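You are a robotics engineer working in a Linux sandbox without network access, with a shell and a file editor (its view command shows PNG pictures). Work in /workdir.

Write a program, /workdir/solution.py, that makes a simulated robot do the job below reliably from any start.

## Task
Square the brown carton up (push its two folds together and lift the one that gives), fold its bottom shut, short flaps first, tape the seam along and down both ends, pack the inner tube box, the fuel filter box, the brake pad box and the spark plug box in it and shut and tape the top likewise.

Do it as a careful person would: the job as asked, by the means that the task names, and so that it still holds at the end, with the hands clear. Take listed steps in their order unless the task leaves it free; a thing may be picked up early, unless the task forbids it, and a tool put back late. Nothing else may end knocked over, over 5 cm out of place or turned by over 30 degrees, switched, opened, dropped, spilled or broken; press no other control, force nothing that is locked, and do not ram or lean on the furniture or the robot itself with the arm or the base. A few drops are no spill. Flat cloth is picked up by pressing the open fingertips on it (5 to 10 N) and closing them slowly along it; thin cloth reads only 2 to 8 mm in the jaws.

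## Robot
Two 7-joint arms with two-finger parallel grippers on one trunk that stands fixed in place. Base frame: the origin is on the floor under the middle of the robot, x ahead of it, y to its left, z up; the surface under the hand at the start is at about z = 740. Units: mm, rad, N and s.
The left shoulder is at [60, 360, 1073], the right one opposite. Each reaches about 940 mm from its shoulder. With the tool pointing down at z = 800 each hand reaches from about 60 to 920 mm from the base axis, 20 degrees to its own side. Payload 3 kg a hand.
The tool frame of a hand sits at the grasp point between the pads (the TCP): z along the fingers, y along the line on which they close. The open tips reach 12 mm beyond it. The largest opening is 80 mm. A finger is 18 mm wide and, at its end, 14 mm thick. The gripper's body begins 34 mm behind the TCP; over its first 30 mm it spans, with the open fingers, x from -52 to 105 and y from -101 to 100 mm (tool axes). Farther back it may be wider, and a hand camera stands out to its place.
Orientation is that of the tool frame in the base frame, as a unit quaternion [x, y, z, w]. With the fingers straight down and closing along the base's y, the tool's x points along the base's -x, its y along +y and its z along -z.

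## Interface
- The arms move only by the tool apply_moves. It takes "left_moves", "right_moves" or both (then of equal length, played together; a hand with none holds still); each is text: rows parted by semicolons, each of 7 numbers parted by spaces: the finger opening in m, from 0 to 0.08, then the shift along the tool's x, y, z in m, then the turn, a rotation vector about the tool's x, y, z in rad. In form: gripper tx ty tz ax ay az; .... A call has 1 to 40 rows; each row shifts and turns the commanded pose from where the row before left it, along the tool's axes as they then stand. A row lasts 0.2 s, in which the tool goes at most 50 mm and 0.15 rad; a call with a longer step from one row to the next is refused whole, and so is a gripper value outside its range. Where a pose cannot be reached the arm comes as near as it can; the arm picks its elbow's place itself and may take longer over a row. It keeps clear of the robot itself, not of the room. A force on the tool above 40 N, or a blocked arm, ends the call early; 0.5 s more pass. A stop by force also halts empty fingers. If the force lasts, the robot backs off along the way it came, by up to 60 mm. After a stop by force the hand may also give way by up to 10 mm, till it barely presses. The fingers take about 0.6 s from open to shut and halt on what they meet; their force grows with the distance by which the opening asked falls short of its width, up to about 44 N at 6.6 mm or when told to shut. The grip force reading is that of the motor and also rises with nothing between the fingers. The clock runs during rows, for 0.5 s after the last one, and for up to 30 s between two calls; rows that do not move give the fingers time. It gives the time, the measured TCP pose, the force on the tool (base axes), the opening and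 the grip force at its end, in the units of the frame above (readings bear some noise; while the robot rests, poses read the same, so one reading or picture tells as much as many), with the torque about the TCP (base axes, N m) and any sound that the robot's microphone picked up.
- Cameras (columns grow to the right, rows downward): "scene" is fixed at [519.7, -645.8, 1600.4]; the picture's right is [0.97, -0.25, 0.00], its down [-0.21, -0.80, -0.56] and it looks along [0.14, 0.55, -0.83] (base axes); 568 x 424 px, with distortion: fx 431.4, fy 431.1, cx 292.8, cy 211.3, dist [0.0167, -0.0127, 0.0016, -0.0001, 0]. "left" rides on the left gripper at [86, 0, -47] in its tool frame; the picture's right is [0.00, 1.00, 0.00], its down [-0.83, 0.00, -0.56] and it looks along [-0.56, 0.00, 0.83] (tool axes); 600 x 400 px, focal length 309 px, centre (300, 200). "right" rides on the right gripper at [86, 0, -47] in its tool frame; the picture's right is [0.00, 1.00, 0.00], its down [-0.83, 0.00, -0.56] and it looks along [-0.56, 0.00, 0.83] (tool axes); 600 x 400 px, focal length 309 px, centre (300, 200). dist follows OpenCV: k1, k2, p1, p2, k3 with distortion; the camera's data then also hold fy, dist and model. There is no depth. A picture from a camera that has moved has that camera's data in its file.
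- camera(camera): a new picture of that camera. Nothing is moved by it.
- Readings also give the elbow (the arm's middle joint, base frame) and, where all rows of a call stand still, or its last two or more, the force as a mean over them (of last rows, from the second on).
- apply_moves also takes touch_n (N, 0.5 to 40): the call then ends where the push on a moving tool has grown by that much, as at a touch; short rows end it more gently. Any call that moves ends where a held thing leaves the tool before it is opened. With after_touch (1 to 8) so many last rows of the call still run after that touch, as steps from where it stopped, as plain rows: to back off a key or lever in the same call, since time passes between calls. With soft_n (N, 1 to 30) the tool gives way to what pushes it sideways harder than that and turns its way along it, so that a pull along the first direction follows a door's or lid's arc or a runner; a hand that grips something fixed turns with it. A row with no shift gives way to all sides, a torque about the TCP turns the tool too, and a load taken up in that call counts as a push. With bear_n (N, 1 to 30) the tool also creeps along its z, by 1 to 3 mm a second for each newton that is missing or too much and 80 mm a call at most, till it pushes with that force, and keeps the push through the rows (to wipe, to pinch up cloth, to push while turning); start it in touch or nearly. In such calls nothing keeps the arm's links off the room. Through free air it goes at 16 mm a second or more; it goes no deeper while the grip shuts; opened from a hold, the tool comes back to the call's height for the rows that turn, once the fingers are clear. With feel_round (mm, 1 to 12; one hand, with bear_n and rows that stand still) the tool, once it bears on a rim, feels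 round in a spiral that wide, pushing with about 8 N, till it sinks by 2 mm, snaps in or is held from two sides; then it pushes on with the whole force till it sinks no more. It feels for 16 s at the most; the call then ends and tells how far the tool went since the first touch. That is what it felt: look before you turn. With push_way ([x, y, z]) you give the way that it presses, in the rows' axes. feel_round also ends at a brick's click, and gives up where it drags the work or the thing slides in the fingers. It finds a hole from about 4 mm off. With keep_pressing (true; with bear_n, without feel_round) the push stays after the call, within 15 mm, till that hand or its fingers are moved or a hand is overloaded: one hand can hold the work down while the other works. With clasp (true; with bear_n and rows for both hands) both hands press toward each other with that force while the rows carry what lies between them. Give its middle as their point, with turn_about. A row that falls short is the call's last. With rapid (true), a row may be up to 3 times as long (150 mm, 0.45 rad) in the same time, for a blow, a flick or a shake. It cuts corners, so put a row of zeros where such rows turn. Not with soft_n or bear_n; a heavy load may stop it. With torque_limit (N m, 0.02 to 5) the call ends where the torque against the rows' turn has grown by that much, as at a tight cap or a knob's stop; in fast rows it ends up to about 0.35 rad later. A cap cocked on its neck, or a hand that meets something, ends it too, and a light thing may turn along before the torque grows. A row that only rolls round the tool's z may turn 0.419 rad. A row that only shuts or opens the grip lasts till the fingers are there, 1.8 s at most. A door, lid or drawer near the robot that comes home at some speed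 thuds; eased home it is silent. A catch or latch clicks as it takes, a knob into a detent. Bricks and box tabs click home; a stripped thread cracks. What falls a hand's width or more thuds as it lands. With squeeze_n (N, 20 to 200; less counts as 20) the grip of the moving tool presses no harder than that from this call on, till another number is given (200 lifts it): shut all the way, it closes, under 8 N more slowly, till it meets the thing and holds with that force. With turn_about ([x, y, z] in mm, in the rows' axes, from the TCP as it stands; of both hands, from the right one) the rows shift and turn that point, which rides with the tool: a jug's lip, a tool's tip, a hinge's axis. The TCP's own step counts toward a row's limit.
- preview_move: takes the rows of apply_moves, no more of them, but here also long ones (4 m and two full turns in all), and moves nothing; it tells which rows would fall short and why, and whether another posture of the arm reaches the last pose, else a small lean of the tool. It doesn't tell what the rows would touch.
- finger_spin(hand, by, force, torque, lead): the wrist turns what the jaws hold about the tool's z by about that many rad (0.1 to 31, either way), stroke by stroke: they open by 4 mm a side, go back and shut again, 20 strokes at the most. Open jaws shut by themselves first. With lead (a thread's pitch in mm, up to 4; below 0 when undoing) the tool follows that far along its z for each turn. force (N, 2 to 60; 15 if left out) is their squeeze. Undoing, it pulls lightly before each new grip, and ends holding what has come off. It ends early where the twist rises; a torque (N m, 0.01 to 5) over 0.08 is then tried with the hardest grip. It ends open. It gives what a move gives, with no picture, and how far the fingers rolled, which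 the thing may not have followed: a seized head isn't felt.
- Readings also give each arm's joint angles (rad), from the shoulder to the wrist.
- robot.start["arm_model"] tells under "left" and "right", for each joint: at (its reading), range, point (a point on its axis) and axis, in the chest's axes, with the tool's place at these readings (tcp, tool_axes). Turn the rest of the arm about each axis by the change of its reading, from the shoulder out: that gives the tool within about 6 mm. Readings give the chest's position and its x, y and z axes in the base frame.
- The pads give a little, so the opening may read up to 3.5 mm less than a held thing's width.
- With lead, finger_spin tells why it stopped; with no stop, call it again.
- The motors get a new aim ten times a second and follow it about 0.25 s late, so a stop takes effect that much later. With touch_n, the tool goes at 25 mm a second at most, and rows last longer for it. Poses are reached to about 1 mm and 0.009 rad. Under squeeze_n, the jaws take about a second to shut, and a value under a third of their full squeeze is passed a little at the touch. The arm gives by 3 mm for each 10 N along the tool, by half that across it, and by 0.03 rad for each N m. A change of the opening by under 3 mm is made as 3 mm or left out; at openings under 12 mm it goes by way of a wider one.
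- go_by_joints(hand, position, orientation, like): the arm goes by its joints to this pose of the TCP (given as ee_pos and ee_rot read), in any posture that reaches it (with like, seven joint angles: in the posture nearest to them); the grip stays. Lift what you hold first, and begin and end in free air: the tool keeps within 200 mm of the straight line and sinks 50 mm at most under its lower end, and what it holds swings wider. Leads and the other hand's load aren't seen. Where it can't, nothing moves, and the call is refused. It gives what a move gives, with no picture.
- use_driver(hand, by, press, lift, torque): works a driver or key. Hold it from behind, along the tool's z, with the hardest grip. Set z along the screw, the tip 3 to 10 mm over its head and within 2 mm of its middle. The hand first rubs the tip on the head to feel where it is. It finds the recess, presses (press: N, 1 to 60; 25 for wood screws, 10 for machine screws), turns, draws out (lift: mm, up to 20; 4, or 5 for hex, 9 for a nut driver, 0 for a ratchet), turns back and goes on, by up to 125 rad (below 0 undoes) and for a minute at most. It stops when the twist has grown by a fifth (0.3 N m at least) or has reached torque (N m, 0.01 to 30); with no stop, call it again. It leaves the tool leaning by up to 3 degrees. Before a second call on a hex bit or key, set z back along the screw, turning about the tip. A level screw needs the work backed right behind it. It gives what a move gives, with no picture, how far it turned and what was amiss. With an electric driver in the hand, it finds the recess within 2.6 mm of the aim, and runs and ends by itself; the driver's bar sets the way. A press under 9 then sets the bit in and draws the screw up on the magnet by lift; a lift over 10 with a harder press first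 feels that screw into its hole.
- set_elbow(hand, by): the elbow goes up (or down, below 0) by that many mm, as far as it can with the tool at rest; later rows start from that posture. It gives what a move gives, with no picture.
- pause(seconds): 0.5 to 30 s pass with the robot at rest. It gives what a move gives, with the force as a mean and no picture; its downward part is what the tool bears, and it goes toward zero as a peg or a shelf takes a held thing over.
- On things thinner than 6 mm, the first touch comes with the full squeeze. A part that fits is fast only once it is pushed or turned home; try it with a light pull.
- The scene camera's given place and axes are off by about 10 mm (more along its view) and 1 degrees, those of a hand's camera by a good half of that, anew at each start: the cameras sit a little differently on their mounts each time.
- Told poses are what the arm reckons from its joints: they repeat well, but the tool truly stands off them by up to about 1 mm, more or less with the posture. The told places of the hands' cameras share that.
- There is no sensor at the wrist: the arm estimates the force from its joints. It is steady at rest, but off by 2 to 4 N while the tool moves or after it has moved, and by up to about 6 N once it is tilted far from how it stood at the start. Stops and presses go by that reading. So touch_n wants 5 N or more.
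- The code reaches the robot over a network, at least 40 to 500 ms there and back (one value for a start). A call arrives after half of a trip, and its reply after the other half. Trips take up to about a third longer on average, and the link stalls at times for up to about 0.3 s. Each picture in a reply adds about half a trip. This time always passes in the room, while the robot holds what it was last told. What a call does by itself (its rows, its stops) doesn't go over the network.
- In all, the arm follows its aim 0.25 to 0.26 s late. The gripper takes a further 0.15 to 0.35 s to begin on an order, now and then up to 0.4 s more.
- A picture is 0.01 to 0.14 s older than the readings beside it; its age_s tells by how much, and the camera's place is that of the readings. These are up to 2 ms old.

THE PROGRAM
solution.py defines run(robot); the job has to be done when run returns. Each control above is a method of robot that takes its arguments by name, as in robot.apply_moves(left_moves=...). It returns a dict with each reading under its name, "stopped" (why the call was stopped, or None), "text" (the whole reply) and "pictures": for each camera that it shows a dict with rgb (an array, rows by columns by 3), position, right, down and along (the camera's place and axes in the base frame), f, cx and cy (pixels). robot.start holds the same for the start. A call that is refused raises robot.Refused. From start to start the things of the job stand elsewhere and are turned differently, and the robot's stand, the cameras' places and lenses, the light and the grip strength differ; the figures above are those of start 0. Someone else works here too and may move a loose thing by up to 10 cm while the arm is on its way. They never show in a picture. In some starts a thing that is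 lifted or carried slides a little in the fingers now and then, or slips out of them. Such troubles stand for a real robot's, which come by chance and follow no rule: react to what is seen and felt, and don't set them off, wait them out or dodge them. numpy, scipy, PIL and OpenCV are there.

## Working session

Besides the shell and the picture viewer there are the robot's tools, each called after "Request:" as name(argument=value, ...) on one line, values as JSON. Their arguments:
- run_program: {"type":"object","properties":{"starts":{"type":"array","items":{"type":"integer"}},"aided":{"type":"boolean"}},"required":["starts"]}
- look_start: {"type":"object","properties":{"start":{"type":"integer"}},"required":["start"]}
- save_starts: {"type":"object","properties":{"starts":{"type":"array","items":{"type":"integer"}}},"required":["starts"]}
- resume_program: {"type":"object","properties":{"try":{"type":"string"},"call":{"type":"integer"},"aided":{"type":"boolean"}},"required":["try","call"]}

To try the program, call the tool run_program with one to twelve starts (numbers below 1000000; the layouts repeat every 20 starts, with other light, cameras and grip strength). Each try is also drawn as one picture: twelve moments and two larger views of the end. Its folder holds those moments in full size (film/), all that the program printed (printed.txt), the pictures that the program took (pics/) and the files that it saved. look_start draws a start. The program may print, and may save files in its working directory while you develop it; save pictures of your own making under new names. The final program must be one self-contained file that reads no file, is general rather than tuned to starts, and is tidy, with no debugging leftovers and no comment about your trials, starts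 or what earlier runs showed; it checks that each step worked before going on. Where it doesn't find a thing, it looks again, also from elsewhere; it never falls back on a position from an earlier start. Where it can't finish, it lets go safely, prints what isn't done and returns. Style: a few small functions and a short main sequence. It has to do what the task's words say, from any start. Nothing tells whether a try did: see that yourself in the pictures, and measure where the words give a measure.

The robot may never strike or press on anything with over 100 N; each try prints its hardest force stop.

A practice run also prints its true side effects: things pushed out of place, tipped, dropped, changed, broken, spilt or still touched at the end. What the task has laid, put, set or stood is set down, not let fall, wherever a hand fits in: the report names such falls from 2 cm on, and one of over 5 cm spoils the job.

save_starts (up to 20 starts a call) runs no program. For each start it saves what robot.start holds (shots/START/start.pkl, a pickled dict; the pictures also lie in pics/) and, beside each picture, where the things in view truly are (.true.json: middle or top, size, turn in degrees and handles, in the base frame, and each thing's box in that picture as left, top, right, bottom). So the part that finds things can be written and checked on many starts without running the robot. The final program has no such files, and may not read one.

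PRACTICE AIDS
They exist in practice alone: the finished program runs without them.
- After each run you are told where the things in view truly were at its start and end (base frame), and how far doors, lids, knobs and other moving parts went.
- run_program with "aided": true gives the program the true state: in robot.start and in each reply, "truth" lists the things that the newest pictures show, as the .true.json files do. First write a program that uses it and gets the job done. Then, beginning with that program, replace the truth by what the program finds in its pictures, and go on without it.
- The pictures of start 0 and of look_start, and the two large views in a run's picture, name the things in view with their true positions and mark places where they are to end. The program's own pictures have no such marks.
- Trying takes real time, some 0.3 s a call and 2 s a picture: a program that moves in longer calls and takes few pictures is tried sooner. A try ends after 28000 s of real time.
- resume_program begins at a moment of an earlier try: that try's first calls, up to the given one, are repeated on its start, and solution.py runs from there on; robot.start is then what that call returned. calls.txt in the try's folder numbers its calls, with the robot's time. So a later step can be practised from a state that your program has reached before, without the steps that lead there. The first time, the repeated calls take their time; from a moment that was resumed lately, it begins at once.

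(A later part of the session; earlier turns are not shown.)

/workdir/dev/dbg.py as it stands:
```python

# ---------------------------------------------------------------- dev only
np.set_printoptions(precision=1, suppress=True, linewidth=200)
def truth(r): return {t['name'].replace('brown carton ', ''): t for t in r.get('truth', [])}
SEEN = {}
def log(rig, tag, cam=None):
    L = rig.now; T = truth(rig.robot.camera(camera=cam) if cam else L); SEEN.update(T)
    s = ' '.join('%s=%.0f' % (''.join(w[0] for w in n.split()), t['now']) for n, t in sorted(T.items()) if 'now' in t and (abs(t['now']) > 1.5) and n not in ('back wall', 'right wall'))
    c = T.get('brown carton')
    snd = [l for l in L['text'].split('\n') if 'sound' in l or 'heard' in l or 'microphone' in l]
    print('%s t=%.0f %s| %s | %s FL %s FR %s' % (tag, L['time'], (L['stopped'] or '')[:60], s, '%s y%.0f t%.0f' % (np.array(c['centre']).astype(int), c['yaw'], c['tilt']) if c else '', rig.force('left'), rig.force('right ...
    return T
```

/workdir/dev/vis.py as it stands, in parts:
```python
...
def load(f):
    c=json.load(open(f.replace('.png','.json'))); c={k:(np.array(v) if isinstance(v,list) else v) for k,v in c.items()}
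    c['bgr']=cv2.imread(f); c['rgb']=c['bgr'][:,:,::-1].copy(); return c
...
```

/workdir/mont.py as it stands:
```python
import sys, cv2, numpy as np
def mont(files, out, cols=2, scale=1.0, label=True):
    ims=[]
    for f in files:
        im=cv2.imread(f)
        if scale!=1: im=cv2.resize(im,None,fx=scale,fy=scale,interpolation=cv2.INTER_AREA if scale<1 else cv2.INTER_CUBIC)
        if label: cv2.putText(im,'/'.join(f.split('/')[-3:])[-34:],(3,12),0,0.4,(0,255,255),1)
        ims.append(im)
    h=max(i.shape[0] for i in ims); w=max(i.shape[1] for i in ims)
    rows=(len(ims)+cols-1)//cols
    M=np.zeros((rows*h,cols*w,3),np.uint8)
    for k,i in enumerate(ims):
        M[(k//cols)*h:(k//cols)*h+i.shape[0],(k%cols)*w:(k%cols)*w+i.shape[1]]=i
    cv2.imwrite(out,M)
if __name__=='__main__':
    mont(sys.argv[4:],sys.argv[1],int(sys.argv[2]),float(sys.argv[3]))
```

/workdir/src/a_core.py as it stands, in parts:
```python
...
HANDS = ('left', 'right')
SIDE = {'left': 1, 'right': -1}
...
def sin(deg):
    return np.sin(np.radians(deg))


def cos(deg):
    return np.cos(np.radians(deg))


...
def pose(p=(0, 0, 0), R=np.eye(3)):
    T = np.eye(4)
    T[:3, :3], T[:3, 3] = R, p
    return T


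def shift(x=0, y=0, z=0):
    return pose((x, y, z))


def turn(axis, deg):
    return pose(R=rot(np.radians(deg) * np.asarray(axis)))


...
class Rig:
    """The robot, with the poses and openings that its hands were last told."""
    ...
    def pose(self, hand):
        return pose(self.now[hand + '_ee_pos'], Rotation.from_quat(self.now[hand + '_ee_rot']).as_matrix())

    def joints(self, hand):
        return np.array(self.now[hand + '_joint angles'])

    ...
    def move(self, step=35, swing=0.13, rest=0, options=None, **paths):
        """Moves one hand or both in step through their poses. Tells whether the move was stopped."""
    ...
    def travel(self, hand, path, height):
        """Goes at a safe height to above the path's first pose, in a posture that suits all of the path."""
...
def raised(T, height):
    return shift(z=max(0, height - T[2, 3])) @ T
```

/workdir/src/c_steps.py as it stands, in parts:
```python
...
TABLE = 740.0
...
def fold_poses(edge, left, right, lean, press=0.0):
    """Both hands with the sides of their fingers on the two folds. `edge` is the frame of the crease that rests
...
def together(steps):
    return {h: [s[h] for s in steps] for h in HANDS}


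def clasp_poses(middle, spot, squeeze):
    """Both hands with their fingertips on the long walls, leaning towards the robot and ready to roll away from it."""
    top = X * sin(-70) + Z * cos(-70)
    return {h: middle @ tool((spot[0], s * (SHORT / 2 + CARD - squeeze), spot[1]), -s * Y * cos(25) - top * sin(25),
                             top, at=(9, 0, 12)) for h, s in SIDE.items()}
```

```bash
cd /workdir; ls; ls runs | tail -8; cat build.sh last.sh
```

```text
__pycache__
build.sh
dev
last.sh
mont.py
pics
runs
shots
solution.py
src
start0
v
018_start7
019_start7
020_start7
021_start7
022_start7
023_start7
024_start7
025_start7
#!/bin/bash
# build.sh [experiment]: solution.py = src/*.py (+ dev/dbg.py + experiment)
cd /workdir
if [ -n "$1" ]; then cat src/*.py dev/dbg.py dev/$1.py > solution.py; else cat src/*.py > solution.py; fi
python3 -m py_compile solution.py
#!/bin/bash
R=$(ls -d /workdir/runs/* | tail -1); echo $R; cut -c1-${W:-260} $R/printed.txt
```

```bash
cd /workdir; cat src/a_core.py; cat src/c_steps.py; cat dev/dbg.py; cat dev/off.py; cat dev/e3.py
```

```text
"""Squares a flat carton up, tapes its bottom, packs four boxes and tapes its top.

Lengths are in mm, angles in degrees (joints in rad), poses are 4 x 4 matrices in the base frame.
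"""
import cv2
import numpy as np
from scipy.optimize import least_squares
from scipy.spatial.transform import Rotation

HANDS = ('left', 'right')
SIDE = {'left': 1, 'right': -1}
X, Y, Z = np.eye(3)


class Trouble(Exception):
    """A step has not worked."""


# ---------------------------------------------------------------- geometry

def unit(v):
    return np.asarray(v, float) / np.linalg.norm(v)


def sin(deg):
    return np.sin(np.radians(deg))


def cos(deg):
    return np.cos(np.radians(deg))


def rot(vec):
    return cv2.Rodrigues(np.array(vec, float))[0]


def rotvec(R):
    return cv2.Rodrigues(np.ascontiguousarray(R))[0].ravel()


def pose(p=(0, 0, 0), R=np.eye(3)):
    T = np.eye(4)
    T[:3, :3], T[:3, 3] = R, p
    return T


def shift(x=0, y=0, z=0):
    return pose((x, y, z))


def turn(axis, deg):
    return pose(R=rot(np.radians(deg) * np.asarray(axis)))


def inv(T):
    return pose(-T[:3, :3].T @ T[:3, 3], T[:3, :3].T)


def apply(T, points):
    return np.asarray(points, float) @ T[:3, :3].T + T[:3, 3]


def tool(point, along, camera_side, at=(0, 0, 0)):
    """The tool pose that has its point `at` on `point`, with the fingers `along` a direction."""
    z = unit(along)
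    x = unit(camera_side - z * (z @ camera_side))
    R = np.column_stack([x, np.cross(z, x), z])
    return pose(np.asarray(point, float) - R @ at, R)


def between(A, B, s):
    R = A[:3, :3] @ rot(s * rotvec(A[:3, :3].T @ B[:3, :3]))
    return pose(A[:3, 3] + s * (B[:3, 3] - A[:3, 3]), R)


def gap(A, B):
    """The distance (mm) and the angle (rad) between two poses."""
    return np.linalg.norm(A[:3, 3] - B[:3, 3]), np.linalg.norm(rotvec(A[:3, :3].T @ B[:3, :3]))


# ---------------------------------------------------------------- the arms

class Arm:
    """A model of one arm that follows a path as the real one does (damped least squares)."""

    def __init__(self, start, hand):
        model, chest = start['arm_model'][hand], np.array(start['chest position'])
        self.side, self.at = SIDE[hand], np.array(model['at'])
        self.low, self.high = np.array(model['range']).T
        self.points = np.array(model['point']) + chest
        self.axes = np.array([unit(a) for a in model['axis']])
        self.cross = np.array([np.cross(np.eye(3), a) for a in self.axes])
        self.tcp = pose(np.array(model['tcp']) + chest, rot(rotvec(np.array(model['tool_axes']).T)))

    def forward(self, q):
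        """The tool's pose and each joint's point and axis."""
        d = (q - self.at)[:, None, None]
        T = np.tile(np.eye(4), (7, 1, 1))
        T[:, :3, :3] += np.sin(d) * self.cross + (1 - np.cos(d)) * self.cross @ self.cross
        T[:, :3, 3] = self.points - np.einsum('nij,nj->ni', T[:, :3, :3], self.points)
        for i in range(1, 7):
            T[i] = T[i - 1] @ T[i]
        points = np.einsum('nij,nj->ni', T[:, :3, :3], self.points) + T[:, :3, 3]
        return T[6] @ self.tcp, points, np.einsum('nij,nj->ni', T[:, :3, :3], self.axes)

    def solve(self, goal, q, rounds=40, weight=1.0):
        """Joint angles near q for a pose, or None. With weight 0 only the position counts."""
        for _ in range(rounds):
            T, points, axes = self.forward(q)
            miss = np.r_[(goal[:3, 3] - T[:3, 3]) / 300, weight * rotvec(goal[:3, :3] @ T[:3, :3].T)]
            if np.abs(miss).max() < 1e-3:
                return q
            arm = (T[:3, 3] - points) / 300
            J = np.vstack([(axes[:, [1, 2, 0]] * arm[:, [2, 0, 1]] - axes[:, [2, 0, 1]] * arm[:, [1, 2, 0]]).T, weight * axes.T])
            step = J.T @ np.linalg.solve(J @ J.T + 1e-3 * np.eye(6), miss)
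            free = (q + step > self.low) & (q + step < self.high)
            if not free.all():
                J = J * free
                step = J.T @ np.linalg.solve(J @ J.T + 1e-3 * np.eye(6), miss)
            q = np.clip(q + step * 0.4 / max(0.4, np.abs(step).max()), self.low, self.high)
        return None

    def ease(self, q):
        """How far (about in rad) a posture is from joint limits, the table and the trunk."""
        points = self.forward(q)[1]
        elbow, wrist = points[3], points[5]
        return min((q - self.low).min(), (self.high - q).min(), q[3] - 0.35, (elbow[2] - 950) / 250,
                   (self.side * elbow[1] - 60) / 250, (wrist[2] - 850) / 100)

    def follow(self, q, path):
        """The least ease on a path that begins in the posture q (below 0: not all is reached), and the last posture."""
        A, least = self.forward(q)[0], self.ease(q)
        for B in path:
            mm, rad = gap(A, B)
            count = int(max(mm / 60, rad / 0.25)) + 1
            for k in range(1, count + 1):
                q = self.solve(between(A, B, k / count), q, 10)
                if q is None:
                    return -9.0, None
                least = min(least, self.ease(q))
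            A = B
        return least, q

    def best_posture(self, path, q, tries=24):
        """The posture in which to begin a path, preferring those near q, and its ease."""
        rng = np.random.default_rng(0)
        seeds = [q] + list(rng.uniform([-1.2, -0.3, -1.2, 1, -2, 0.2, -3.6], [1.2, 1.2, 1.2, 2.8, 2, 2.5, 2], (tries, 7)))
        found, best = [], (-np.inf, None, -9.0)
        for seed in seeds:
            new = self.solve(path[0], seed)
            if new is not None and all(np.abs(new - old).max() > 0.25 for old in found):
                found.append(new)
                ease = self.follow(new, path[1:])[0]
                score = min(ease, 0.5) - 0.04 * np.abs(new - q).sum()
                if score > best[0]:
                    best = score, new, ease
        return best[1:]


class Rig:
    """The robot, with the poses and openings that its hands were last told."""

    def __init__(self, robot):
        self.robot, self.now = robot, robot.start
        self.arm = {h: Arm(robot.start, h) for h in HANDS}
        self.aim = {h: self.pose(h) for h in HANDS}
        self.jaw = {h: min(80.0, self.width(h)) for h in HANDS}

    def pose(self, hand):
        return pose(self.now[hand + '_ee_pos'], Rotation.from_quat(self.now[hand + '_ee_rot']).as_matrix())

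    def joints(self, hand):
        return np.array(self.now[hand + '_joint angles'])

    def force(self, hand):
        return np.array(self.now[hand + '_contact_force'])

    def width(self, hand):
        return self.now[hand + '_gripper_width']

    def rows(self, hand, path):
        rows = []
        for A, B in zip([self.aim[hand]] + path, path):
            D = inv(A) @ B
            rows.append(' '.join('%.6f' % v for v in (self.jaw[hand] / 1000, *D[:3, 3] / 1000, *rotvec(D[:3, :3]))))
        return '; '.join(rows)

    def move(self, step=35, swing=0.13, rest=0, options=None, **paths):
        """Moves one hand or both in step through their poses. Tells whether the move was stopped."""
        paths = {h: list(p) if np.ndim(p) == 3 else [p] for h, p in paths.items()}
        fine = {h: [self.aim[h]] for h in paths}
        for goals in zip(*paths.values()):
            legs = {h: (fine[h][-1], goal) for h, goal in zip(paths, goals)}
            count = int(max(max(mm / step, rad / swing) for mm, rad in (gap(*leg) for leg in legs.values()))) + 1
            for h, leg in legs.items():
                fine[h] += [between(*leg, k / count) for k in range(1, count + 1)]
        fine = {h: p[1:] + p[-1:] * rest for h, p in fine.items()}
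        for first in range(0, len(next(iter(fine.values()))), 40):
            part = {h: p[first:first + 40] for h, p in fine.items()}
            self.now = self.robot.apply_moves(**{h + '_moves': self.rows(h, p) for h, p in part.items()}, **(options or {}))
            for h, p in part.items():
                mm, rad = gap(self.pose(h), p[-1])
                self.aim[h] = self.pose(h) if self.now['stopped'] or mm > 15 or rad > 0.1 else p[-1]
            if self.now['stopped']:
                return True
        return False

    def grip(self, squeeze=None, **openings):
        self.jaw.update(openings)
        self.move(options=squeeze and {'squeeze_n': squeeze}, **{h: self.aim[h] for h in openings})

    def hop(self, hand, T, q):
        self.now = self.robot.go_by_joints(hand=hand, position=T[:3, 3].tolist(), like=q.tolist(),
                                           orientation=Rotation.from_matrix(T[:3, :3]).as_quat().tolist())
        self.aim[hand] = self.pose(hand)

    def swing_to(self, hand, T, q, depth=0):
        """Goes by the joints to the pose T in the posture q, halving the way where the arm refuses."""
        try:
            return self.hop(hand, T, q)
        except self.robot.Refused as why:
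            print('      refused', depth, why)
            if depth == 3:
                raise Trouble('the %s arm finds no way' % hand)
        arm = self.arm[hand]
        half = (self.joints(hand) + q) / 2
        level = arm.solve(between(self.aim[hand], T, 0.5), half, weight=0.0)
        half = half if level is None else level
        self.swing_to(hand, arm.forward(half)[0], half, depth + 1)
        self.swing_to(hand, T, q, depth + 1)

    def travel(self, hand, path, height):
        """Goes at a safe height to above the path's first pose, in a posture that suits all of the path."""
        arm = self.arm[hand]
        up, over = raised(self.aim[hand], height), raised(path[0], height)
        ease = arm.follow(self.joints(hand), [up, over] + path)[0]
        q, best = (None, -9) if ease > 0.4 else arm.best_posture([over] + path, self.joints(hand))
        print('      travel', hand, 'ease %.2f best %.2f' % (ease, best), None if q is None else np.round(q, 2))
        if max(ease, best) < 0:
            raise Trouble('the %s arm does not reach' % hand)
        if ease > min(best - 0.1, 0.4):
            self.move(48, **{hand: [up, over]})
        else:
            self.move(48, **{hand: up})
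            self.swing_to(hand, over, q)


def raised(T, height):
    return shift(z=max(0, height - T[2, 3])) @ T


# ---------------------------------------------------------------- the carton

TABLE = 740.0
LONG, SHORT, DEEP, FLAP, CARD = 210.0, 150.0, 111.0, 75.0, 3.5
SAFE = TABLE + 300


def fold_poses(edge, left, right, lean, press=0.0):
    """Both hands with the sides of their fingers on the two folds. `edge` is the frame of the crease that rests
    on the table; the long wall rises from it to the left by the angle `left`, the short one by `right`."""
    skin = CARD * sin((left + right) / 2) - press
    folds = {'left': (0, LONG * cos(left) + skin, 4 + LONG * sin(left)),
             'right': (0, -SHORT * cos(right) - skin, 4 + SHORT * sin(right))}
    return {h: edge @ tool(folds[h], (0, -s * sin(lean[h]), -cos(lean[h])), s * Y, at=(-9, 0, 8)) for h, s in SIDE.items()}


def together(steps):
    return {h: [s[h] for s in steps] for h in HANDS}


def clasp_poses(middle, spot, squeeze):
    """Both hands with their fingertips on the long walls, leaning towards the robot and ready to roll away from it."""
    top = X * sin(-70) + Z * cos(-70)
    return {h: middle @ tool((spot[0], s * (SHORT / 2 + CARD - squeeze), spot[1]), -s * Y * cos(25) - top * sin(25),
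                             top, at=(9, 0, 12)) for h, s in SIDE.items()}

# ---------------------------------------------------------------- dev only
np.set_printoptions(precision=1, suppress=True, linewidth=200)
def truth(r): return {t['name'].replace('brown carton ', ''): t for t in r.get('truth', [])}
SEEN = {}
def log(rig, tag, cam=None):
    L = rig.now; T = truth(rig.robot.camera(camera=cam) if cam else L); SEEN.update(T)
    s = ' '.join('%s=%.0f' % (''.join(w[0] for w in n.split()), t['now']) for n, t in sorted(T.items()) if 'now' in t and (abs(t['now']) > 1.5) and n not in ('back wall', 'right wall'))
    c = T.get('brown carton')
    snd = [l for l in L['text'].split('\n') if 'sound' in l or 'heard' in l or 'microphone' in l]
    print('%s t=%.0f %s| %s | %s FL %s FR %s' % (tag, L['time'], (L['stopped'] or '')[:60], s, '%s y%.0f t%.0f' % (np.array(c['centre']).astype(int), c['yaw'], c['tilt']) if c else '', rig.force('left'), rig.force('right')), *snd)
    return T
import glob, pickle, time
for f in sorted(glob.glob('/workdir/src/*.py')): exec(open(f).read())
np.set_printoptions(precision=2, suppress=True, linewidth=220)
def start(n): return pickle.load(open(f'/workdir/shots/{n}/start.pkl', 'rb'))
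S0 = start(0); ARM = {h: Arm(S0, h) for h in HANDS}
Q0 = {h: np.array(S0[h + '_joint angles']) for h in HANDS}
def best(h, path, tries=20):
    arm = ARM[h]; rng = np.random.default_rng(0); found = []; b = (-9, None, None)
    for seed in rng.uniform([-1.2, -0.3, -1.2, 1, -2, 0.2, -3.6], [1.2, 1.2, 1.2, 2.8, 2, 2.5, 2], (tries, 7)):
        q = arm.solve(path[0], seed)
        if q is not None and all(np.abs(q - o).max() > 0.25 for o in found):
            found.append(q); e, q1 = arm.follow(q, path[1:])
            if e > b[0]: b = (e, q, q1)
    return b
def run(robot):
    rig = Rig(robot)
    c = (568, -286)
    def K(angle, z, dy=0, yaw=0): return pose((c[0], c[1] + dy, TABLE + z)) @ turn(Z, yaw) @ turn(Y, angle)
    def H(K, sq): return clasp_poses(K, (0, 38), sq)
    rig.jaw.update(left=44, right=44); rig.aim = H(K(0, 175), 4)
    for a in (10, 16, 18, 20, 22, 24, 26, 28, 30, 32, 36, 40):
        rig.move(step=15, swing=0.08, **H(K(a, 185, a), 4)); T = log(rig, 'turn %d' % a)
        print('     want', apply(K(a, 185, a), (0, 76.75, 0)), [t['axis'] for k, t in T.items() if k.endswith('wall')][:1], [(rig.pose(h) - rig.aim[h])[:3, 3] for h in HANDS], rig.now['left_ft_torque'])
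        if T['brown carton']['centre'][2] < 900: break
    robot.camera(camera='left'); robot.camera(camera='right')
    print(rig.now['text'][:600])
```

View /workdir/start0/pics/000_scene.png

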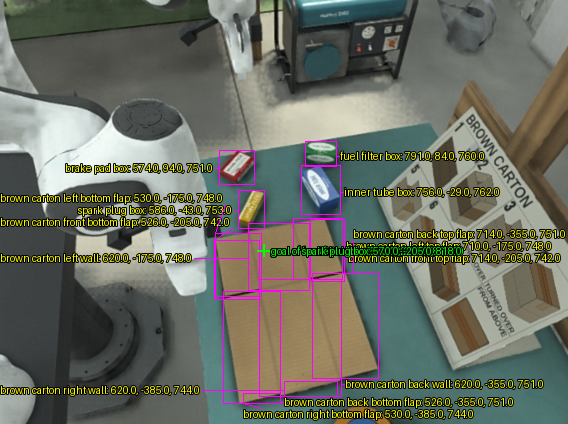

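```bash
cd /workdir; sed -n '/^def run/,$p' runs/020_start7/solution.py; sed -n '/^def run/,$p' runs/023_start7/solution.py; cut -c1-250 runs/025_start7/printed.txt; python3 -c "
import json
for t in json.load(open('shots/7/pics/000_scene.true.json')) if isinstance(json.load(open('shots/7/pics/000_scene.true.json')),list) else json.load(open('shots/7/pics/000_scene.true.json')).items(): print(t)
" | cut -c1-400; ls runs/023_start7 runs/023_start7/film
```

```text
def run(robot):
    rig = Rig(robot)
    c = truth(robot.start)['brown carton']
    edge = pose((*c['centre'][:2], TABLE)) @ turn(Z, c['yaw'] + 90) @ shift(y=-105)
    def flat(press, lift):
        return {h: shift(z=lift + {'left': 1, 'right': 3}[h] + 0) @ T for h, T in fold_poses(edge, 0, 0, {'left': 0, 'right': 0}, press).items()}
    def arc(a):
        lean = np.clip((a - 30) * 0.4, 0, 32)
        return fold_poses(edge, a / 2, a / 2, {'left': lean, 'right': lean}, max(0, 14 - a / 2.5))
    rig.jaw.update(left=40, right=40)
    for h in HANDS: rig.travel(h, [flat(-8, 0)[h], arc(60)[h], arc(135)[h]], TABLE + 200)
    rig.move(**together([flat(-8, 20), flat(-8, 0)])); log(rig, 'down', 'scene')
    for press, lift in ((6, 0), (6, 6), (13, 6), (15, 8)):
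        rig.move(step=4, **flat(press, lift)); log(rig, 'push')
    rig.move(step=8, **together([arc(a) for a in (12, 20, 30, 45, 60, 75, 90, 105, 120, 128, 134)])); log(rig, 'open')
    rig.move(rest=15, **arc(134)); log(rig, 'held')
    for le, ri, ll, lr in ((60, 55, 32, 32), (62, 36, 32, 28), (65, 24, 32, 20), (68, 16, 32, 20)):
        rig.move(step=8, **fold_poses(edge, le, ri, {'left': ll, 'right': lr})); log(rig, 'roll %d %d' % (le, ri))
    for k in range(4):
        rig.move(step=5, right=shift(y=-12, z=6) @ rig.aim['right']); log(rig, 'right off')
    for k in range(3):
        rig.move(step=5, left=shift(y=12, z=6) @ rig.aim['left']); log(rig, 'left off')
    log(rig, 'free', 'scene')
def run(robot):
    rig = Rig(robot)
    c = (568, -286)
    def K(angle, z, dy=0, yaw=0): return pose((c[0], c[1] + dy, TABLE + z)) @ turn(Z, yaw) @ turn(Y, angle)
    def H(K, sq): return clasp_poses(K, (0, 38), sq)
    rig.jaw.update(left=44, right=44)
    way = [K(0, 108.5), K(0, 175)] + [K(a, 185, a) for a in range(10, 91, 10)] + [K(90, 140, 90)]
    for h in HANDS:
        rig.move(**{h: raised(shift(y=SIDE[h] * 60) @ rig.aim[h], TABLE + 280)})
        rig.travel(h, [H(way[0], -75)[h]] + [H(k, 4)[h] for k in way], TABLE + 280)
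    rig.move(**H(way[0], -75)); log(rig, 'beside', 'scene'); robot.camera(camera='left'); robot.camera(camera='right')
    rig.move(step=10, **H(way[0], -3)); log(rig, 'near')
    for sq in (0, 2, 4):
        rig.move(step=3, **H(way[0], sq)); log(rig, 'squeeze %d' % sq)
    rig.move(step=15, **H(way[1], 4)); log(rig, 'lift', 'scene')
    rig.move(step=15, swing=0.08, **together([H(k, 4) for k in way[2:]])); log(rig, 'turned', 'scene')
    for z in (133, 130):
        rig.move(step=5, **H(K(90, z, 90), 4)); log(rig, 'down %d' % z)
    for sq in (0, -4, -10, -20, -50):
        rig.move(step=4, **H(K(90, 130, 90), sq)); log(rig, 'off %d' % sq)
    log(rig, 'free', 'scene')
    print(rig.joints('left'), rig.joints('right'))
turn 10 t=68 |  | [ 570 -200  924] y-179 t90 FL [2.5 9.1 3.1] FR [-2.8 -9.2  2.7]
     want [ 568.  -199.2  925. ] [[-0.98, 0.01, 0.17]] [array([ 1. ,  2.5, -2. ]), array([ 1.3, -4.8, -0.6])] [0.57, -0.36, 0.04]
turn 16 t=70 |  | [ 570 -194  924] y-179 t90 FL [ 3.5 12.1  3.8] FR [-2.2 -8.6  1.3]
     want [ 568.  -193.2  925. ] [[-0.96, 0.01, 0.28]] [array([ 0.6,  2.7, -2.1]), array([ 0.6, -4.5, -1.1])] [0.6, -0.35, -0.26]
turn 18 t=70 |  | [ 570 -193  924] y-179 t90 FL [ 3.  12.5  3.9] FR [-1.9 -9.9  2.1]
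     want [ 568.  -191.2  925. ] [[-0.95, 0.01, 0.3]] [array([ 1. ,  2.3, -1.6]), array([ 1.1, -5.1, -0.8])] [0.69, -0.27, -0.24]
turn 20 t=71 |  | [ 570 -190  924] y-180 t90 FL [ 2.5 11.8  3.5] FR [-1.7 -8.7  1.5]
     want [ 568.  -189.2  925. ] [[-0.94, 0.01, 0.34]] [array([ 1.3,  2.7, -0.9]), array([ 1.1, -4.9, -0.3])] [0.57, -0.29, -0.08]
turn 22 t=72 |  | [ 570 -188  924] y-180 t90 FL [ 1.2 11.   5. ] FR [-1.  -8.4  2.6]
     want [ 568.  -187.2  925. ] [[-0.93, 0.01, 0.37]] [array([ 1. ,  3. , -1.4]), array([ 1.2, -4.3, -0.8])] [0.75, -0.21, -0.02]
turn 24 t=73 |  | [ 571 -186  924] y-179 t89 FL [ 1.2 10.7  4.4] FR [-2.4 -8.7  1.5]
     want [ 568.  -185.2  925. ] [[-0.92, 0.02, 0.4]] [array([ 1.7,  2.9, -1.6]), array([ 1.1, -4.5, -0.7])] [0.65, -0.24, 0.04]
turn 26 t=74 | rbf=2 | [ 512 -186  849] y-48 t89 FL [ 2.6 10.7  3.8] FR [-3.2 -8.1  3.1]
     want [ 568.  -183.2  925. ] [[-1.0, 0.01, -0.02]] [array([ 0.7,  2.4, -0.9]), array([ 1. , -4.9, -0.4])] [0.6, -0.23, -0.3]
time: 74.3
left_ee_pos: [587.5, -168.4, 956.0]
left_ee_rot: [-0.41, 0.696, -0.575, -0.128]
left_contact_force: [2.6, 10.7, 3.8]
left_ft_torque: [0.6, -0.23, -0.3]
left_gripper_width: 44.1
left_grasp_force: 0.0
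left_joint angles: [-0.031, 0.843, 0.953, 1.696, 2.098, 0.236, -0.588]
left_elbow: [330.1, 301.1, 1248.2]
right_ee_pos: [587.8, -354.1, 956.5]
right_ee_rot: [0.414, 0.695, 0.575, -0.127]
right_contact_force: [-3.2, -8.1, 3.1]
right_ft_torque: [-0.25, -0.23, -0.09]
right_gripper_width: 44.1
right_grasp_force: 0.1
right_joint angles: [-0.494, 0.265, 0.175, 2.278, 1.356, 1.281, -0.183]
righ
('time_s', 0.0)
('things', [{'name': 'brown carton', 'centre': [570.0, -105.0, 742.0], 'size': [210.0, 111.0, 4.0], 'yaw': -90.0, 'tilt': 0, 'foot_top_z': [740.0, 743.0], 'box': [256, 222, 309, 253]}, {'name': 'inner tube box', 'centre': [735.0, 93.0, 762.0], 'size': [105.0, 50.0, 44.0], 'yaw': 92.0, 'tilt': 0, 'foot_top_z': [740.0, 784.0], 'box': [191, 233, 224, 269]}, {'name': 'brown carton inside', 'top': [520
runs/023_start7:
calls.txt
film
film.png
pics
printed.txt
solution.py

runs/023_start7/film:
00_43s.png
01_43s.png
02_49s.png
03_56s.png
04_58s.png
05_63s.png
06_66s.png
07_74s.png
08_74s.png
09_80s.png
10_84s.png
11_84s.png
```

```bash
cd /workdir; python3 - <<'E'
import json,glob
for n in range(20):
    T={}
    for f in glob.glob(f'shots/{n}/pics/*.true.json'):
        for t in json.load(open(f))['things']: T[t['name']]=t
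    def s(k):
        t=T.get(k)
        return '-' if not t else '(%d,%d,%d)'%(*t.get('centre',t.get('top'))[:2],t.get('yaw',0))
    if n==0: print(list(T))
    print(n,'car',s('brown carton'),'gun',s('tape gun'),'tube',s('inner tube box'),'fil',s('fuel filter box'),'brk',s('brake pad box'),'spk',s('spark plug box'),[ (k,s(k)) for k in T if 'leaf' in k or 'sheet' in k or 'stand' in k or 'instr' in k])
E
cat dev/vis.py | head -60; ls v | head -50
```

```text
['brown carton', 'inner tube box', 'brown carton inside', 'fuel filter box', 'brake pad box', 'spark plug box', 'brown carton front bottom flap', 'brown carton left bottom flap', 'brown carton back bottom flap', 'brown carton right bottom flap', 'brown carton left wall', 'brown carton back wall', 'brown carton right wall', 'brown carton left top flap', 'brown carton front top flap', 'brown carton back top flap']
0 car (620,-205,-90) gun - tube (756,-29,101) fil (791,84,-21) brk (574,94,46) spk (586,-43,57) []
1 car (636,-125,-59) gun - tube (682,72,164) fil (777,184,27) brk (548,164,-5) spk (489,73,83) []
2 car (527,-66,-93) gun - tube (639,152,21) fil (365,144,107) brk (503,235,24) spk (467,138,-35) [('leaflet', '(869,-82,-101)')]
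3 car (577,-319,-90) gun - tube (779,-122,-40) fil (542,-20,-177) brk (653,-117,27) spk (763,21,177) []
4 car (601,-184,-85) gun - tube (624,131,-30) fil (740,121,-82) brk (500,89,144) spk (480,-20,87) []
5 car - gun - tube (607,112,-155) fil (492,211,97) brk (426,116,-5) spk (665,220,-109) []
6 car (714,-114,-87) gun - tube (866,85,176) fil (720,100,-127) brk (622,67,5) spk (524,110,-86) []
7 car (570,-105,-90) gun - tube (735,93,92) fil (600,110,-1) brk (640,206,-86) spk (414,139,104) [('leaflet', '(939,-180,-90)')]
8 car - gun - tube (816,94,85) fil (615,119,-64) brk (497,138,109) spk (685,23,-12) []
9 car (643,-219,-112) gun - tube (664,-17,33) fil (734,89,160) brk (603,100,-180) spk (540,-21,-165) [('leaflet', '(910,-186,-97)')]
10 car (620,-205,-90) gun - tube (700,-20,-1) fil (735,79,42) brk (497,11,-62) spk (633,127,-4) []
11 car (638,-264,-91) gun - tube (611,-56,-63) fil (752,-12,-83) brk (481,16,33) spk (504,-85,-136) []
12 car (626,-163,-88) gun - tube (749,35,157) fil (789,131,7) brk (557,145,-106) spk (561,24,146) []
13 car (653,-113,-104) gun - tube (439,186,-142) fil (673,94,19) brk (552,185,64) spk (451,54,-61) []
14 car (645,-213,-78) gun - tube (742,-41,-15) fil (592,31,165) brk (691,73,-71) spk (567,-56,-166) []
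15 car (489,-167,-92) gun - tube (646,38,-24) fil (334,-54,-93) brk (456,28,3) spk (322,76,-84) []
16 car (617,-190,-85) gun - tube (651,13,-57) fil (792,56,-23) brk (494,59,91) spk (462,-93,-87) []
17 car (626,-211,-115) gun - tube (744,17,-138) fil (727,128,-89) brk (518,109,-81) spk (623,77,177) []
18 car (615,-246,-108) gun - tube (657,-48,0) fil (575,88,-90) brk (457,29,-13) spk (536,-63,-166) []
19 car (443,-140,-85) gun - tube (587,81,37) fil (709,84,158) brk (472,186,-71) spk (416,82,135) []
import json, cv2, numpy as np
def load(f):
    c=json.load(open(f.replace('.png','.json'))); c={k:(np.array(v) if isinstance(v,list) else v) for k,v in c.items()}
    c['bgr']=cv2.imread(f); c['rgb']=c['bgr'][:,:,::-1].copy(); return c
def proj(c,P):
    d=np.asarray(P,float)-c['position']; z=d@c['along']; x=d@c['right']/z; y=d@c['down']/z
    if 'dist' in c:
        k1,k2,p1,p2,k3=c['dist']; r2=x*x+y*y; k=1+k1*r2+k2*r2*r2+k3*r2**3
        x,y=x*k+2*p1*x*y+p2*(r2+2*x*x), y*k+p1*(r2+2*y*y)+2*p2*x*y
    return np.stack([c['cx']+c['f']*x,c['cy']+c.get('fy',c['f'])*y],-1)
def ortho(c,o,ex,ey,xr,yr,s=3,grid=10):
    xs=np.arange(xr[0],xr[1],1/s); ys=np.arange(yr[1],yr[0],-1/s)
    P=np.array(o,float)+xs[None,:,None]*np.array(ex,float)+ys[:,None,None]*np.array(ey,float)
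    uv=proj(c,P).astype(np.float32)
    im=cv2.remap(c['bgr'],uv[...,0]-0.5,uv[...,1]-0.5,cv2.INTER_CUBIC)
    if grid:
        ov=im.copy()
        for x in range(int(np.ceil(xr[0]/grid)*grid),int(xr[1]),grid):
            u=int((x-xr[0])*s); cv2.line(ov,(u,0),(u,im.shape[0]),(255,255,255) if x%(grid*5) else (0,255,255),1)
        for y in range(int(np.ceil(yr[0]/grid)*grid),int(yr[1]),grid):
            v=int((yr[1]-y)*s); cv2.line(ov,(0,v),(im.shape[1],v),(255,255,255) if y%(grid*5) else (0,255,255),1)
        im=cv2.addWeighted(im,0.75,ov,0.25,0)
        for x in range(int(np.ceil(xr[0]/grid)*grid),int(xr[1]),grid):
            if x%(grid*5)==0: cv2.putText(im,str(x),(int((x-xr[0])*s),12),0,0.45,(0,255,255),1)
        for y in range(int(np.ceil(yr[0]/grid)*grid),int(yr[1]),grid):
            if y%(grid*5)==0: cv2.putText(im,str(y),(0,int((yr[1]-y)*s)),0,0.45,(0,255,255),1)
    return im
a.png
b.png
```

```bash
cd /workdir; python3 mont.py v/a.png 3 0.7 runs/023_start7/film/0[5-9]*.png runs/023_start7/film/11*.png; tail -15 runs/025_start7/calls.txt | cut -c1-200
```

```text
32 61.4 s apply_moves
33 62.5 s apply_moves
34 63.5 s apply_moves
35 64.5 s apply_moves
36 66.2 s apply_moves
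37 66.5 s camera
38 68.0 s apply_moves
39 69.5 s apply_moves
40 70.4 s apply_moves
41 71.4 s apply_moves
42 72.3 s apply_moves
43 73.3 s apply_moves
44 74.3 s apply_moves
45 74.5 s camera
46 74.9 s camera
```

View /workdir/v/a.png

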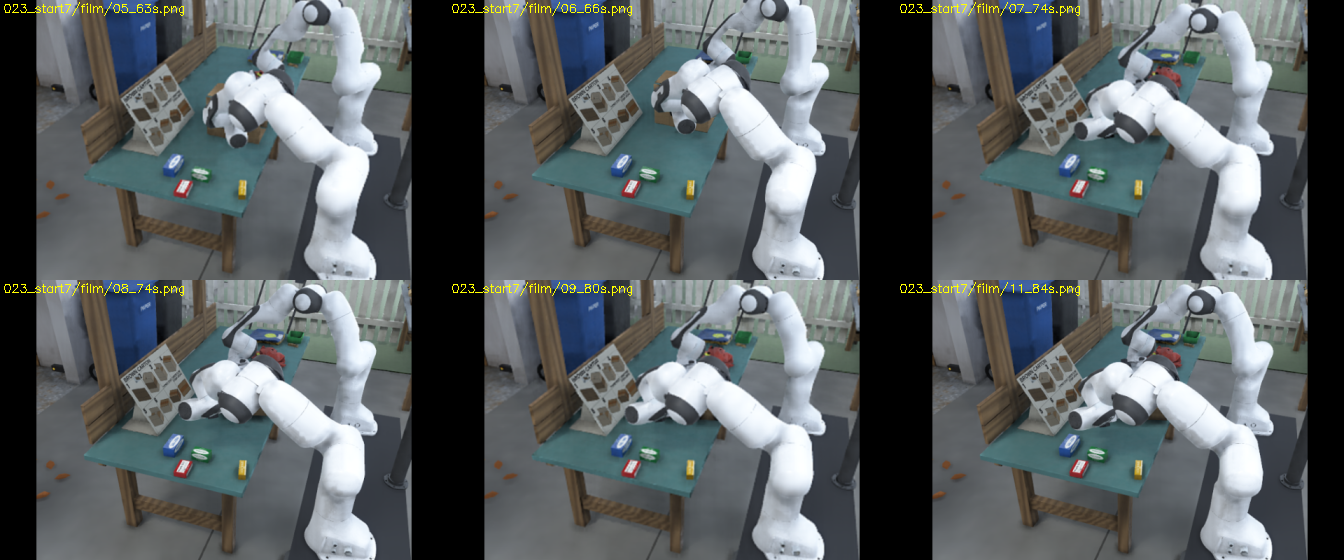

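```bash
cd /workdir; cat > dev/e4.py <<'E'
def square(rig, edge):
    def flat(press, lift):
        return {h: shift(z=lift + {'left': 1, 'right': 3}[h] + 0) @ T for h, T in fold_poses(edge, 0, 0, {'left': 0, 'right': 0}, press).items()}
    def arc(a):
        lean = np.clip((a - 30) * 0.4, 0, 32)
        return fold_poses(edge, a / 2, a / 2, {'left': lean, 'right': lean}, max(0, 14 - a / 2.5))
    rig.jaw.update(left=40, right=40)
    for h in HANDS: rig.travel(h, [flat(-8, 0)[h], arc(60)[h], arc(135)[h]], TABLE + 200)
    rig.move(**together([flat(-8, 20), flat(-8, 0)])); log(rig, 'down')
    rig.move(step=4, **together([flat(*p) for p in ((6, 0), (6, 0), (6, 6), (6, 6), (13, 6), (15, 8))])); log(rig, 'push')
    rig.move(step=8, **together([arc(a) for a in (12, 20, 30, 45, 60, 75, 90, 105, 120, 128, 133)])); log(rig, 'open')
    rig.move(step=8, **together([fold_poses(edge, le, ri, {'left': ll, 'right': lr}) for le, ri, ll, lr in ((60, 55, 32, 32), (62, 36, 32, 28), (65, 24, 32, 20), (68, 16, 32, 20))]))
    rig.move(step=5, right=shift(y=-48, z=24) @ rig.aim['right']); log(rig, 'right off')
    rig.move(step=5, left=shift(y=36, z=18) @ rig.aim['left']); log(rig, 'free', 'scene')

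def run(robot):
    rig = Rig(robot)
    c = truth(robot.start)['brown carton']
    edge = pose((*c['centre'][:2], TABLE)) @ turn(Z, c['yaw'] + 90) @ shift(y=-105)
    square(rig, edge)
    base = edge @ shift(y=-76)
    def K(a, lift, dy=0): return base @ shift(y=dy, z=108.5 * cos(a) + 130.5 * sin(a) + lift) @ turn(Y, a)
    def H(K, sq): return clasp_poses(K, (0, 38), sq)
    rig.jaw.update(left=44, right=44)
    way = [K(0, 0), K(0, 12)] + [K(a, 12, a) for a in range(10, 91, 10)] + [K(90, 2, 90)]
    for h in HANDS:
        rig.move(**{h: raised(shift(y=SIDE[h] * 60) @ rig.aim[h], TABLE + 280)})
        rig.travel(h, [H(way[0], -75)[h]] + [H(k, 4)[h] for k in way], TABLE + 280)
    rig.move(**H(way[0], -75)); log(rig, 'beside')
    rig.move(step=10, **H(way[0], -3)); log(rig, 'near')
    rig.move(step=3, **H(way[0], 4)); log(rig, 'squeeze')
    for k in way[1:]:
        rig.move(step=15, swing=0.08, **H(k, 4)); log(rig, 'turn')
    for sq in (0, -4, -10, -20, -50):
        rig.move(step=4, **H(K(90, 0, 90), sq)); log(rig, 'off %d' % sq)
    for h in HANDS: rig.move(**{h: raised(shift(y=SIDE[h] * 60) @ rig.aim[h], TABLE + 380)})
    log(rig, 'free', 'scene')
    print(rig.joints('left'), rig.joints('right'))
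E
./build.sh e4
```

```text
(no output)
```

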